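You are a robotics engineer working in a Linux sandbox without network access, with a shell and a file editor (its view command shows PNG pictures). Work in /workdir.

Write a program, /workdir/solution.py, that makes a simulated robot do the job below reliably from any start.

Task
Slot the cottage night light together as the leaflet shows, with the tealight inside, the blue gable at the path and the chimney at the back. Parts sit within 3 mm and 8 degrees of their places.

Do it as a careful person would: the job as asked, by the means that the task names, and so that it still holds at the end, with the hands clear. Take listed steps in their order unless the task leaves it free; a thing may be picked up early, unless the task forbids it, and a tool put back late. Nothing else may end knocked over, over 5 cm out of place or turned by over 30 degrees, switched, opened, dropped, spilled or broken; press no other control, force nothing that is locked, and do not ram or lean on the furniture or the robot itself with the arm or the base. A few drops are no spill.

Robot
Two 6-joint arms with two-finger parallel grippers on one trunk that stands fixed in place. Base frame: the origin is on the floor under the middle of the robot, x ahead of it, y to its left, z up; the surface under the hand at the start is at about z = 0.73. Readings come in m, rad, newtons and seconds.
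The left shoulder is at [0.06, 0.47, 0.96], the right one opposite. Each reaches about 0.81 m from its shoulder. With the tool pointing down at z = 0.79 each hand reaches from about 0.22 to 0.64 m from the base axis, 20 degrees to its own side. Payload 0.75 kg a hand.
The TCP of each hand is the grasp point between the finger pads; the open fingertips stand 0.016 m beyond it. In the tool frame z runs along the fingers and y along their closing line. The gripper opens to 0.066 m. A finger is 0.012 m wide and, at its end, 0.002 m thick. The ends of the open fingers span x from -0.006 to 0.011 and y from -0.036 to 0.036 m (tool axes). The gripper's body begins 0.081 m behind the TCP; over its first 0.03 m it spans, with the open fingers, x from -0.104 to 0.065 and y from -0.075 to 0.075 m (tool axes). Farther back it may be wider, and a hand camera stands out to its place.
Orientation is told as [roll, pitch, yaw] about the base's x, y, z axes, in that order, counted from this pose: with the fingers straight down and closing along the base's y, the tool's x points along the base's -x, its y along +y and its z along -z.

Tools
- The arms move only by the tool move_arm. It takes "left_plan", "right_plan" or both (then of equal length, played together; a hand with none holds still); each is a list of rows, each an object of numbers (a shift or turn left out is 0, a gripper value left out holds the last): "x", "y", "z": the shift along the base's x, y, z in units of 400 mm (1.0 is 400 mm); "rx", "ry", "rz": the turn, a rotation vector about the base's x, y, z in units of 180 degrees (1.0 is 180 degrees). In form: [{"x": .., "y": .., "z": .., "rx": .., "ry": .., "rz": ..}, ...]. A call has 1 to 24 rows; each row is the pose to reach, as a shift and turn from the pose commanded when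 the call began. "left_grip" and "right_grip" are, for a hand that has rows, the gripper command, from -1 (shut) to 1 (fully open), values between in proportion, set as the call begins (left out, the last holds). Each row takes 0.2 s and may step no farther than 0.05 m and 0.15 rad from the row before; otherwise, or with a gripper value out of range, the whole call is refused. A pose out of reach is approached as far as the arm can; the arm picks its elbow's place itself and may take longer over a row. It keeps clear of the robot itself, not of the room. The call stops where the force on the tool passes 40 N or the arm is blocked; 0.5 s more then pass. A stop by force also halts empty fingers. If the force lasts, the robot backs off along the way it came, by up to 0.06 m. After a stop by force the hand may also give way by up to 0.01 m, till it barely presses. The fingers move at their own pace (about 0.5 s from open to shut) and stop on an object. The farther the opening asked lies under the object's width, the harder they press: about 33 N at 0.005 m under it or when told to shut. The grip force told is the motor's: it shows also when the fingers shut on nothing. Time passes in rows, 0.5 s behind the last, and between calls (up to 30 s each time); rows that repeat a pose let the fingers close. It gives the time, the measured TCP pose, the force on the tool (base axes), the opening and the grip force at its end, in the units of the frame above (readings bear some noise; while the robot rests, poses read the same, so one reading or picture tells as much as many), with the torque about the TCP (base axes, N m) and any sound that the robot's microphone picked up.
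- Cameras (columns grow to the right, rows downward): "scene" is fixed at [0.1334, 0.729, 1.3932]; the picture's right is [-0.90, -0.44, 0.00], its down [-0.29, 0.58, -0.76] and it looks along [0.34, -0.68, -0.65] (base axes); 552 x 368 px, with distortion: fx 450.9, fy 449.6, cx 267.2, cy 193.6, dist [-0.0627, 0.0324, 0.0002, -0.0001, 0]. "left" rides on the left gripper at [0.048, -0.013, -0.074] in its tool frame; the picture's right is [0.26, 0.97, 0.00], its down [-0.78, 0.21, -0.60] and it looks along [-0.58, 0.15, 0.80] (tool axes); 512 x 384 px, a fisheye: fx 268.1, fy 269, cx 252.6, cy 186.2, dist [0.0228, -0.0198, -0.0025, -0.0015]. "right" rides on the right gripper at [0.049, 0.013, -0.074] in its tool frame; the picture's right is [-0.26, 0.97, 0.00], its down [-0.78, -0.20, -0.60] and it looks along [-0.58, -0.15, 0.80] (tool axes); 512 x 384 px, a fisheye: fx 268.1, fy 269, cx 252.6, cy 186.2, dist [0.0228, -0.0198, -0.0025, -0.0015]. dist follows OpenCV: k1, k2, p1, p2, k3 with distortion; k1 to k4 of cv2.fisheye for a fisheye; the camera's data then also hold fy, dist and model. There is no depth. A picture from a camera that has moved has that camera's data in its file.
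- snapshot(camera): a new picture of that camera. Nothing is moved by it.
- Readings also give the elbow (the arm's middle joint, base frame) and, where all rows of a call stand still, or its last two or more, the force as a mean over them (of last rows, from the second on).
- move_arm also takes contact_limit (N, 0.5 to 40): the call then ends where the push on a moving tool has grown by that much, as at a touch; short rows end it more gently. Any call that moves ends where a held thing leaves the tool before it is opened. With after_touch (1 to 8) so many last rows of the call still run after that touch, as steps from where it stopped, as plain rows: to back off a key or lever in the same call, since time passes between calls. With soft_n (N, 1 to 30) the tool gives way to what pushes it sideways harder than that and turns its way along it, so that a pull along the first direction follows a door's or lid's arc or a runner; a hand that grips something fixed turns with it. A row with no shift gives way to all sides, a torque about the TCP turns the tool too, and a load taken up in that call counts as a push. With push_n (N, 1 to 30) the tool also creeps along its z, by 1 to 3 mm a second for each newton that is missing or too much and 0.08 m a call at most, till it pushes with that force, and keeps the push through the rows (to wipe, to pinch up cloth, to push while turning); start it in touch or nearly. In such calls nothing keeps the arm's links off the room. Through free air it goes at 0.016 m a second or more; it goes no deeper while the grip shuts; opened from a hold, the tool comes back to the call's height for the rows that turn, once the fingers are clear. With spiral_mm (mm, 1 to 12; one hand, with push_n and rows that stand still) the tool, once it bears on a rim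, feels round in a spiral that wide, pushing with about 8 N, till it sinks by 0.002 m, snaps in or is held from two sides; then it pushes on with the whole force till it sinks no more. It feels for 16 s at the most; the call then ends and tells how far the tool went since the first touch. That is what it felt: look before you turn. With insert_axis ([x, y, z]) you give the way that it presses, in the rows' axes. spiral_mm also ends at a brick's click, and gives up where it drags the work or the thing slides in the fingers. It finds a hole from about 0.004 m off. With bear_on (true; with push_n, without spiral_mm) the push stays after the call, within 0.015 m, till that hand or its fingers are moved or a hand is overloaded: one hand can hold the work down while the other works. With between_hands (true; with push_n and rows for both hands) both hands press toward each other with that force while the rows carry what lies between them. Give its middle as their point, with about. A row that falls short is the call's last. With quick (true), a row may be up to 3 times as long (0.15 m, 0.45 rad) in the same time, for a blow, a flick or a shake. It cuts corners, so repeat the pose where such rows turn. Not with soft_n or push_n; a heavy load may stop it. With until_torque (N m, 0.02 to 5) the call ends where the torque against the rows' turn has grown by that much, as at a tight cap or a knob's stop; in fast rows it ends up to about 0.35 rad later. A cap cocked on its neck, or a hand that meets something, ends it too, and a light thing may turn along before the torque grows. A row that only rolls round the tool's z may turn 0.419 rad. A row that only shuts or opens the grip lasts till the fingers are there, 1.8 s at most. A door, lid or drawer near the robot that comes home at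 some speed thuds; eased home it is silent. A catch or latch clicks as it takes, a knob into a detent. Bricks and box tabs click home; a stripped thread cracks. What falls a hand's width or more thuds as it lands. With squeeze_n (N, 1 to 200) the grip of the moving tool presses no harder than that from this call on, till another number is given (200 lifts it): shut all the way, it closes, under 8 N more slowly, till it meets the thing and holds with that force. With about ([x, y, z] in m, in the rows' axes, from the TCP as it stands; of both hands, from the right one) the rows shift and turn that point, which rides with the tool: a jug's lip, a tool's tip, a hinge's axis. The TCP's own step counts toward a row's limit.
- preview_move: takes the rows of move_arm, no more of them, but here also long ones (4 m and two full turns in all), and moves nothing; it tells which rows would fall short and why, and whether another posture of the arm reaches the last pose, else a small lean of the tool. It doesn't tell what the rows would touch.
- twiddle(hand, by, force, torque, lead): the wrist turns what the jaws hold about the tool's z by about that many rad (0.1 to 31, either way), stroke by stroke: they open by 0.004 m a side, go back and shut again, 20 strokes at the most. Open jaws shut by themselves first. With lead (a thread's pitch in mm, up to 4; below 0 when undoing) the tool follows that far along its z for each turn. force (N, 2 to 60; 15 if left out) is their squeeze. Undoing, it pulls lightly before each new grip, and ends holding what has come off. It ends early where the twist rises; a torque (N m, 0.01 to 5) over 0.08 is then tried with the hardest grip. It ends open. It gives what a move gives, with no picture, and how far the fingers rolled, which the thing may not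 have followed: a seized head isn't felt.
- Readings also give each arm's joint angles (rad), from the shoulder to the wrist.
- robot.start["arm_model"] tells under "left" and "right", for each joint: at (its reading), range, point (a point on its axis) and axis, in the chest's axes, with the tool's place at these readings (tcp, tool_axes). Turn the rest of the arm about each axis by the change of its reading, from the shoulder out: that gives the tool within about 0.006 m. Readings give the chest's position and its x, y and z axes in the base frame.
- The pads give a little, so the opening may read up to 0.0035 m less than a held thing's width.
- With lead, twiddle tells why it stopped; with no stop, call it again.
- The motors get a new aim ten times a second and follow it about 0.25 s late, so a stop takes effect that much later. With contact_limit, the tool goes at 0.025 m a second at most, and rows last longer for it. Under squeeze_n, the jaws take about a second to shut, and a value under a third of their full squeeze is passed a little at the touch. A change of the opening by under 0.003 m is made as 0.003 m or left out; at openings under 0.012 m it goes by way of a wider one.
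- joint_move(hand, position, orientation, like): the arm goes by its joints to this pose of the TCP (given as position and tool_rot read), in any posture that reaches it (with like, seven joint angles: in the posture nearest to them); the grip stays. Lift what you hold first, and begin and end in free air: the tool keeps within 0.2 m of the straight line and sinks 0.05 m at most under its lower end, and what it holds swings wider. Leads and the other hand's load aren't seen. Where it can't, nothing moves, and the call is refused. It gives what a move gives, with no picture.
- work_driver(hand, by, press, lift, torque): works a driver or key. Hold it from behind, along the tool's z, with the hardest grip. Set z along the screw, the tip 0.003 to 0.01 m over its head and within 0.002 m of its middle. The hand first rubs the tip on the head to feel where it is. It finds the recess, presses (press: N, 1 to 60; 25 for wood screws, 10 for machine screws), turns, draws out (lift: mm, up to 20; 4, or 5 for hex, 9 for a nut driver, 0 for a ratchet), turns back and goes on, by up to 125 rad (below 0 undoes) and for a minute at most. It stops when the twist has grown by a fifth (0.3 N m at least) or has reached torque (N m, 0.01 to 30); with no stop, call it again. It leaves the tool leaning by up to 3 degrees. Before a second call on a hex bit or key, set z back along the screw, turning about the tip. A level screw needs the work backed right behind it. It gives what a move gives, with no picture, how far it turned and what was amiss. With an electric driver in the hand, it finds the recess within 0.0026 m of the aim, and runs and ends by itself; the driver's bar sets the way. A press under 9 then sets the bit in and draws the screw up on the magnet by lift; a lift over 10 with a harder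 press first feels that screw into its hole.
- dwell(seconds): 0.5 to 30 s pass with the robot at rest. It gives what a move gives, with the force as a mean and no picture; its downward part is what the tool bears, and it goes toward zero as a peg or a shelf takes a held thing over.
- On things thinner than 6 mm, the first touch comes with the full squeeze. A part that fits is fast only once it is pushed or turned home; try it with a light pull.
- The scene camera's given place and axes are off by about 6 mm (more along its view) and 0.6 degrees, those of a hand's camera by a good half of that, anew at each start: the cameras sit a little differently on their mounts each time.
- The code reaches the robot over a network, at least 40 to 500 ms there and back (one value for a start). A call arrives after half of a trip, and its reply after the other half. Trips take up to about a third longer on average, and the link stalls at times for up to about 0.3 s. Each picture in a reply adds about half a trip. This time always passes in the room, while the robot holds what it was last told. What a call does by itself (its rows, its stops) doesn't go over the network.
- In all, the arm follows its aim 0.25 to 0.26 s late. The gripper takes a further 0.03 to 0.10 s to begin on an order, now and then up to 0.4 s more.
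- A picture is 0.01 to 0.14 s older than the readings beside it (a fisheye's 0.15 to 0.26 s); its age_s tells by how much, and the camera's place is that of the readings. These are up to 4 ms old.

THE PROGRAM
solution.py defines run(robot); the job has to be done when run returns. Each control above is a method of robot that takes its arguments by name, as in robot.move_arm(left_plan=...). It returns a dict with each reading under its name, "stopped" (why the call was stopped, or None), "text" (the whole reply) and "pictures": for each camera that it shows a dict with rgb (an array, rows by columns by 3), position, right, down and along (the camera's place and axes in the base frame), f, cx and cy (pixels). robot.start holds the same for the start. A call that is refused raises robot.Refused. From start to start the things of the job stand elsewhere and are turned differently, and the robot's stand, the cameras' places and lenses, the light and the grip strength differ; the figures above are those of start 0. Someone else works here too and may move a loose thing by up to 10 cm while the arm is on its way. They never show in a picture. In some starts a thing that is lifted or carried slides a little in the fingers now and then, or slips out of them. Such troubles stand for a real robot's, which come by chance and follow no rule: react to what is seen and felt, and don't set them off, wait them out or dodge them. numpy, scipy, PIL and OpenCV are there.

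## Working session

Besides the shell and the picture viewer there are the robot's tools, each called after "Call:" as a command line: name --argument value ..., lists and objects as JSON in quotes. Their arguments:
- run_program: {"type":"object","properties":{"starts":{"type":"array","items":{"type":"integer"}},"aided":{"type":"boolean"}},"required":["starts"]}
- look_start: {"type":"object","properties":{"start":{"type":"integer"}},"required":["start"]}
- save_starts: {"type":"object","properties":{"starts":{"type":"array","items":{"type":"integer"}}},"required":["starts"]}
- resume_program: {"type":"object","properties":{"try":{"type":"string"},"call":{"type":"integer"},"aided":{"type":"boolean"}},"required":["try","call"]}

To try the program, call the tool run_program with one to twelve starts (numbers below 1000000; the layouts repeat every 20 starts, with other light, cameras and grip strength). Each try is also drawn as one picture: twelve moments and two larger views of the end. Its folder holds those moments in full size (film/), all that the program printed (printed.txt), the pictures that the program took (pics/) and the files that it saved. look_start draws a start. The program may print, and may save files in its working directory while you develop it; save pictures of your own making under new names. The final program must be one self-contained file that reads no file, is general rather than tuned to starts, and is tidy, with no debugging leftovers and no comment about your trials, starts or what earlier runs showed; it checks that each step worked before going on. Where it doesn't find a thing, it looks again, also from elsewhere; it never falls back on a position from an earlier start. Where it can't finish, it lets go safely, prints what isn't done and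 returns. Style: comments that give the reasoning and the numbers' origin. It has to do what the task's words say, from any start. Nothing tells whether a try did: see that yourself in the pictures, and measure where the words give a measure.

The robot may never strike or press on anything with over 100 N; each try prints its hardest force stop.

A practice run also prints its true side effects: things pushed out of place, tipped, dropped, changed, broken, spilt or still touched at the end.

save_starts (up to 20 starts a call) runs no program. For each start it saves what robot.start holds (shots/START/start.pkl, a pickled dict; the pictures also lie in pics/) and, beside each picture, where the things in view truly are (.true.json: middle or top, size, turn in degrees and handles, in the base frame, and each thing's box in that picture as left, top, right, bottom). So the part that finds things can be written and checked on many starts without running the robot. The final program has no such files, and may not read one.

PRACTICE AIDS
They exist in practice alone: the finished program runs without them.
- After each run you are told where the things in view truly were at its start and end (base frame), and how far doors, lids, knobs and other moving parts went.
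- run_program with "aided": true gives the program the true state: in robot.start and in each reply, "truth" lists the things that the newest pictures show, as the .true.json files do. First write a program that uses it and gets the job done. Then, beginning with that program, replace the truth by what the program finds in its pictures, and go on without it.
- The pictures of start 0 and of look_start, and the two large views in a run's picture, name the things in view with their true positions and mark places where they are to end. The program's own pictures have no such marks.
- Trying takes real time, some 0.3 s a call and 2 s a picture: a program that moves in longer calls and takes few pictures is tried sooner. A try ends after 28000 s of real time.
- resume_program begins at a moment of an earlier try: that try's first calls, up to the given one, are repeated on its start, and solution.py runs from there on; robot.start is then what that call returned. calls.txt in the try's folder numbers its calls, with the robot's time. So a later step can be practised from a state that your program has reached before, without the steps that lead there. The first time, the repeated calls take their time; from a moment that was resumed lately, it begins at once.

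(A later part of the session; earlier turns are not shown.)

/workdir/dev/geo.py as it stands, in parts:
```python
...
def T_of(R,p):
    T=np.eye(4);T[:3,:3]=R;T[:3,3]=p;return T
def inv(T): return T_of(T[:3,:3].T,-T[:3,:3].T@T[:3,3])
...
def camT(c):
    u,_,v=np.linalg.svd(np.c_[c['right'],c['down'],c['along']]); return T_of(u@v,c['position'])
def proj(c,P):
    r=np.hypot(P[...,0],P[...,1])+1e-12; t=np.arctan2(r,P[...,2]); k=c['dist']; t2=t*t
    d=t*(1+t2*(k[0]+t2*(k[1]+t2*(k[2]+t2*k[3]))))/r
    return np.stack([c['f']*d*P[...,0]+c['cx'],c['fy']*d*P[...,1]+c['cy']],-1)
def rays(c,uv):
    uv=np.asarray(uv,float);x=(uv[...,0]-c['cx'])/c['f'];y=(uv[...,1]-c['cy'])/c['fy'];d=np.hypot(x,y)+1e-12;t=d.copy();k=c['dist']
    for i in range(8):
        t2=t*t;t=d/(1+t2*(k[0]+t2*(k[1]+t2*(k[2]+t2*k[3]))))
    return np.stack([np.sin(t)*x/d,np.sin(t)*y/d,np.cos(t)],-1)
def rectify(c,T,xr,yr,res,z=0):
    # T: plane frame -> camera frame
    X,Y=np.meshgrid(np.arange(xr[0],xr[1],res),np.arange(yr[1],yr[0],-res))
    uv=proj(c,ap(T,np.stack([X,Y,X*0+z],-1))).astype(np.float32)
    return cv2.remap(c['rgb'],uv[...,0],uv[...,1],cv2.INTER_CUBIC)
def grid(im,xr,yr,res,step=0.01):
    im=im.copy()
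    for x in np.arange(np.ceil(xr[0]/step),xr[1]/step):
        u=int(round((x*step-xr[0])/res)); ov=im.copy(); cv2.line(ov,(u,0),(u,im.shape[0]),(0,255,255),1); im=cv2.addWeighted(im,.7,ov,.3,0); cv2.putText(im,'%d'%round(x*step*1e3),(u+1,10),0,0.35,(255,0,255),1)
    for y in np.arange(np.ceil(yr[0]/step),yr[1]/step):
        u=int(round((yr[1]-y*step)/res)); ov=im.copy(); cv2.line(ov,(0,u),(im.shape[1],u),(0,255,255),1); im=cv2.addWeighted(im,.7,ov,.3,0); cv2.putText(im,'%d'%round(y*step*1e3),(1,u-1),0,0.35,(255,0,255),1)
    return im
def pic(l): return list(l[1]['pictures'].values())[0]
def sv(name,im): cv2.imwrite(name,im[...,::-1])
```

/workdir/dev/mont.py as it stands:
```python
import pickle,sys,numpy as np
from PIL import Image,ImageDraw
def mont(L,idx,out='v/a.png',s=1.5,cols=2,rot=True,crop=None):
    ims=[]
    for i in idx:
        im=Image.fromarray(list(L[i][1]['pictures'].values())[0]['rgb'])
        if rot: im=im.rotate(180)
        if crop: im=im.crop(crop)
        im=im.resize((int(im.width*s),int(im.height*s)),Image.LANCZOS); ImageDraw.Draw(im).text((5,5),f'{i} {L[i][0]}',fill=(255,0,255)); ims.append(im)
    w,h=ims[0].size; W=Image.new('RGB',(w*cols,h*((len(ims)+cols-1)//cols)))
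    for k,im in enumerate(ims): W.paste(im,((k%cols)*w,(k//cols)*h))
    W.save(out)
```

```bash
cd /workdir; head -12 runs/006_start0/printed.txt | cut -c1-200; python3 -c "
import sys; sys.path.insert(0,'dev')
from mont import *
L=pickle.load(open('runs/006_start0/log.pkl','rb'))
print([(i,l[0]) for i,l in enumerate(L)])
mont(L,[0,3,5,6,8,10,12,15,18,21,24,28,31,34,35,36,37,39,42,43],s=0.8,cols=4)
"
```

```text
every row is in reach
right t 1.1 cmd [ 0.38 -0.3   0.95] err mm [ 1.5  0.7 -1.6] deg [-0.17  0.4   0.  ] F [7.9, 3.6, 1.3] op 0.0661 None []
left t 4.0 cmd [0.4  0.52 0.95] err mm [-6.6 -0.4  3.1] deg [-0.92  0.57  0.12] F [-7.7, -2.2, -0.6] op 0.0661 None []
left t 5.5 cmd [0.45 0.52 0.8 ] err mm [-6.  -0.2  4.6] deg [-0.71 -0.26  0.04] F [-10.3, -1.7, 1.9] op 0.0661 None []
left t 7.0 cmd [0.45 0.52 0.8 ] err mm [-4.6 -0.3  4.2] deg [-0.71 -0.26  0.04] F [-10.0, -2.1, 1.7] op 0.0661 None []
left t 8.9 cmd [0.45 0.52 0.8 ] err mm [-4.4 -0.2  4.2] deg [-0.61 -0.23  0.63] F [-1.2, -0.3, 1.6] op 0.0528 None []
left t 10.9 cmd [0.45 0.52 0.8 ] err mm [-4.6 -0.5  4.3] deg [-0.75 -0.16  0.56] F [-8.1, -1.6, 1.4] op 0.0399 None []
left t 12.8 cmd [0.45 0.52 0.8 ] err mm [-4.4 -0.1  4.3] deg [-0.64 -0.12  0.52] F [-5.4, -0.6, 2.9] op 0.0259 None []
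left t 14.7 cmd [0.45 0.52 0.8 ] err mm [-4.2 -0.1  4.1] deg [-0.61 -0.23  0.52] F [1.9, 0.0, 0.9] op 0.0129 None []
left t 16.4 cmd [0.45 0.52 0.8 ] err mm [-4.3 -0.4  4.3] deg [-0.89 -0.08  0.54] F [-8.4, -0.7, 1.2] op 0.0 None []
left t 17.9 cmd [0.4  0.52 0.95] err mm [-0.1  0.3  0.5] deg [-1.32  0.51  0.58] F [8.7, 1.3, 0.6] op 0.0661 None []
right t 21.1 cmd [ 0.33 -0.12  0.9 ] err mm [-1.4 -2.5  1.8] deg [-0.08  1.11  0.18] F [-5.0, -3.7, 1.9] op 0.0661 None []
[(0, 'finger'), (1, 'finger'), (2, 'finger'), (3, 'finger'), (4, 'finger'), (5, 'finger'), (6, 'hand'), (7, 'hand'), (8, 'hand'), (9, 'hand'), (10, 'hand'), (11, 'hand'), (12, 'door gable'), (13, 'door gable'), (14, 'door gable'), (15, 'side wall panel'), (16, 'side wall panel'), (17, 'side wall panel'), (18, 'tabbed tree half'), (19, 'tabbed tree half'), (20, 'tabbed tree half'), (21, 'picket fence'), (22, 'picket fence'), (23, 'picket fence'), (24, 'window gable'), (25, 'window gable'), (26, 'window gable'), (27, 'own pointed tree half'), (28, 'pointed tree half'), (29, 'pointed tree half'), (30, 'own battery tealight'), (31, 'battery tealight'), (32, 'battery tealight'), (33, 'own cottage roof'), (34, 'cottage roof'), (35, 'cottage roof'), (36, 'cottage roof'), (37, 'cottage roof'), (38, 'own chimney pot'), (39, 'chimney pot'), (40, 'chimney pot'), (41, 'own snowman figure'), (42, 'snowman figure'), (43, 'snowman figure')]
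```

View /workdir/v/a.png

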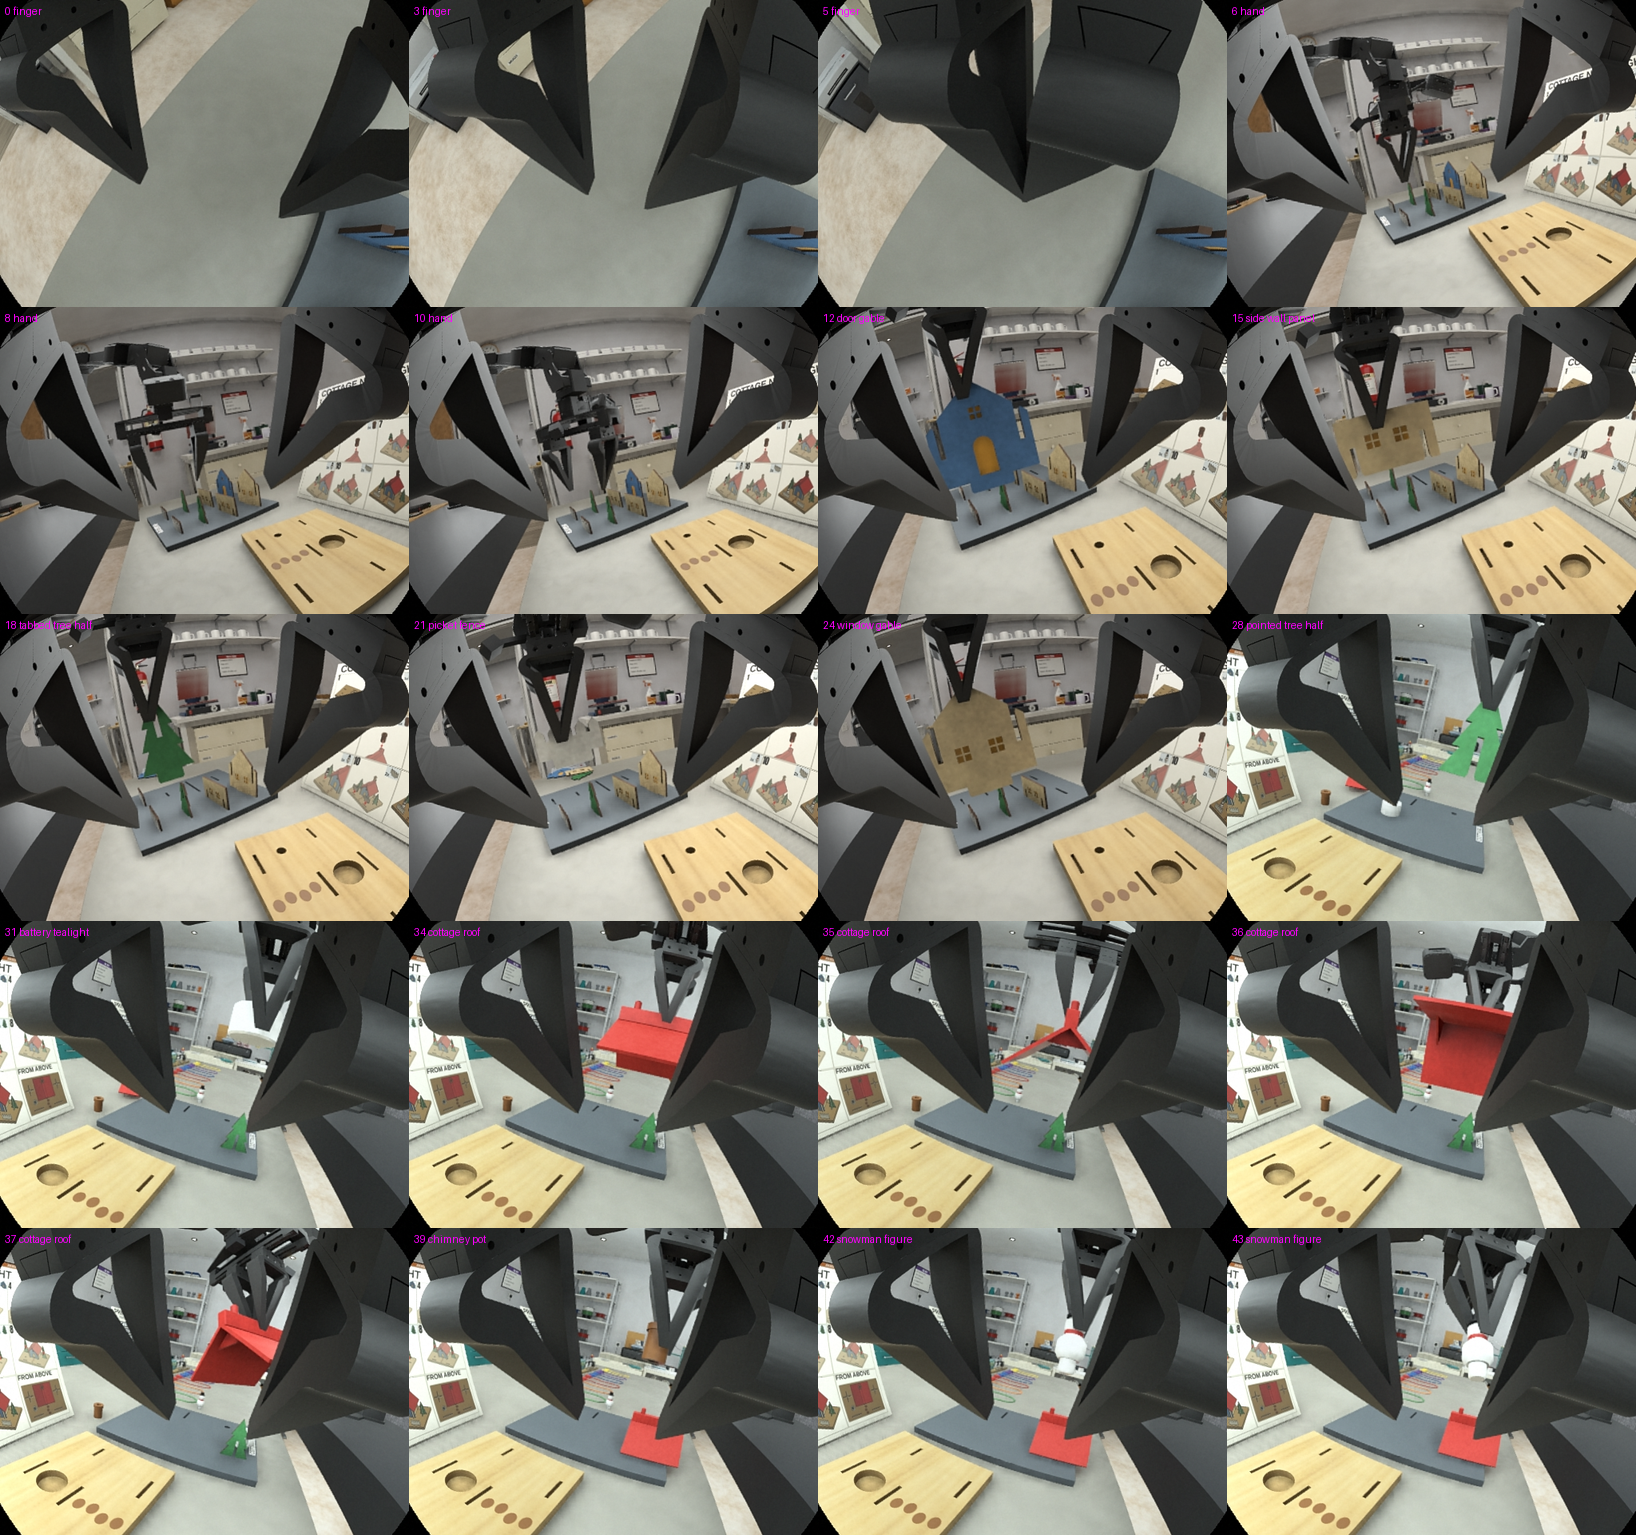

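```bash
cd /workdir; cat >> dev/geo.py <<'EOF'
def toolT(o,h): return T_of(Rot.from_euler('xyz',o[h+'_tool_rot']).as_matrix()@np.diag([-1.,1,-1]),o[h+'_position'])
def zoom(c,uv,fov,n=500,up=(0,0,1)):
    z=rays(c,np.array(uv,float)); u=camT(c)[:3,:3].T@np.array(up); x=np.cross(z,u); x/=np.linalg.norm(x); y=np.cross(z,x)
    g=np.linspace(-fov,fov,n); X,Y=np.meshgrid(g,g); m=proj(c,X[...,None]*x+Y[...,None]*y+z).astype(np.float32)
    return cv2.remap(c['rgb'],m[...,0],m[...,1],cv2.INTER_CUBIC)
EOF
python3 - <<'EOF'
import sys; sys.path.insert(0,'/workdir/dev')
from geo import *; import pickle
L=pickle.load(open('/workdir/runs/006_start0/log.pkl','rb'))
ims=[]
for i,uv,f in ((34,(290,140),.3),(35,(290,140),.35),(36,(290,150),.3),(37,(295,150),.3),(31,(315,125),.2),(39,(305,140),.15),(42,(308,150),.17),(43,(315,150),.17)):
    c=pic(L[i]); im=zoom(c,(511-uv[0],383-uv[1]),f,400); ims.append((255*(im/255)**0.8).astype(np.uint8))
sv('/workdir/v/a.png',np.vstack([np.hstack(ims[:4]),np.hstack(ims[4:])]))
EOF
```

```text
(no output)
```

View /workdir/v/a.png

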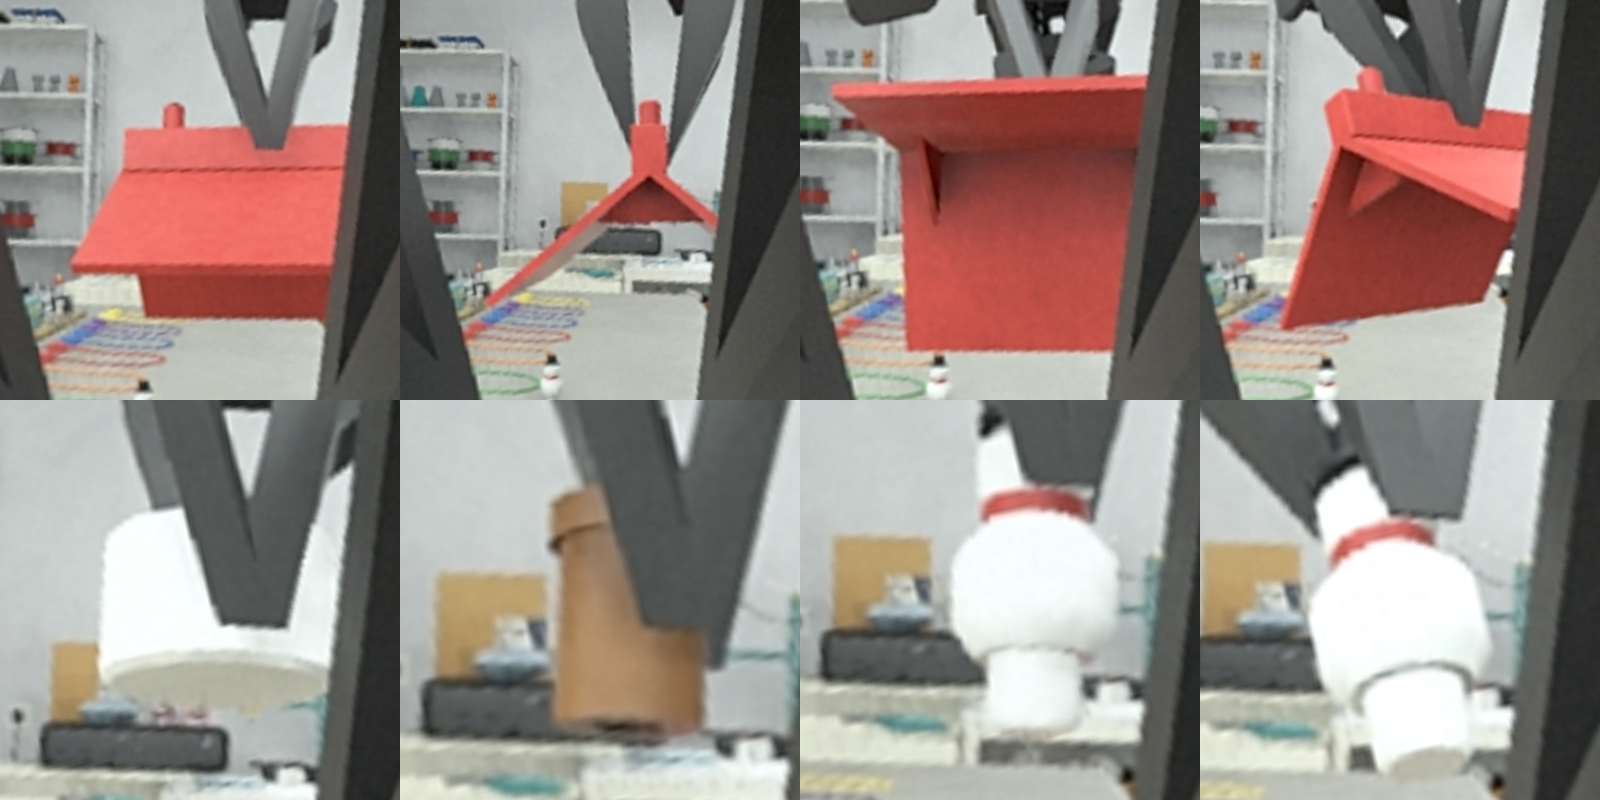

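```bash
cd /workdir; python3 - <<'EOF'
import sys; sys.path.insert(0,'/workdir/dev')
from geo import *; import pickle
L=pickle.load(open('/workdir/runs/006_start0/log.pkl','rb'))
ims=[]
for i,h in ((13,'left'),(15,'left'),(18,'left'),(28,'right')):
    c=pic(L[i]); T=inv(camT(c))@toolT(L[i][2],h)@T_of(np.array([[-1,0,0],[0,0,-1],[0,-1,0]]),[0,0,0])
    xr,yr=(-.06,.06),(-.115,.005)
    ims.append(grid((255*(rectify(c,T,xr,yr,0.0002)/255)**0.7).astype(np.uint8),xr,yr,0.0002))
L=pickle.load(open('/workdir/runs/005_start0/log.pkl','rb'))
for i,p,yaw in ((11,[0.314,0.045,0.734],-85),(19,[0.333,0.144,0.744],-82)):
    c=pic(L[i]); T=inv(camT(c))@T_of(Rot.from_euler('z',yaw,degrees=True).as_matrix(),p); xr,yr=(-.07,.05),(-.06,.06)
    ims.append(grid(rectify(c,T,xr,yr,0.0002),xr,yr,0.0002))
ims=[i[:600,:600] for i in ims]
sv('/workdir/v/a.png',np.vstack([np.hstack(ims[:3]),np.hstack(ims[3:])]))
EOF
```

```text
(no output)
```

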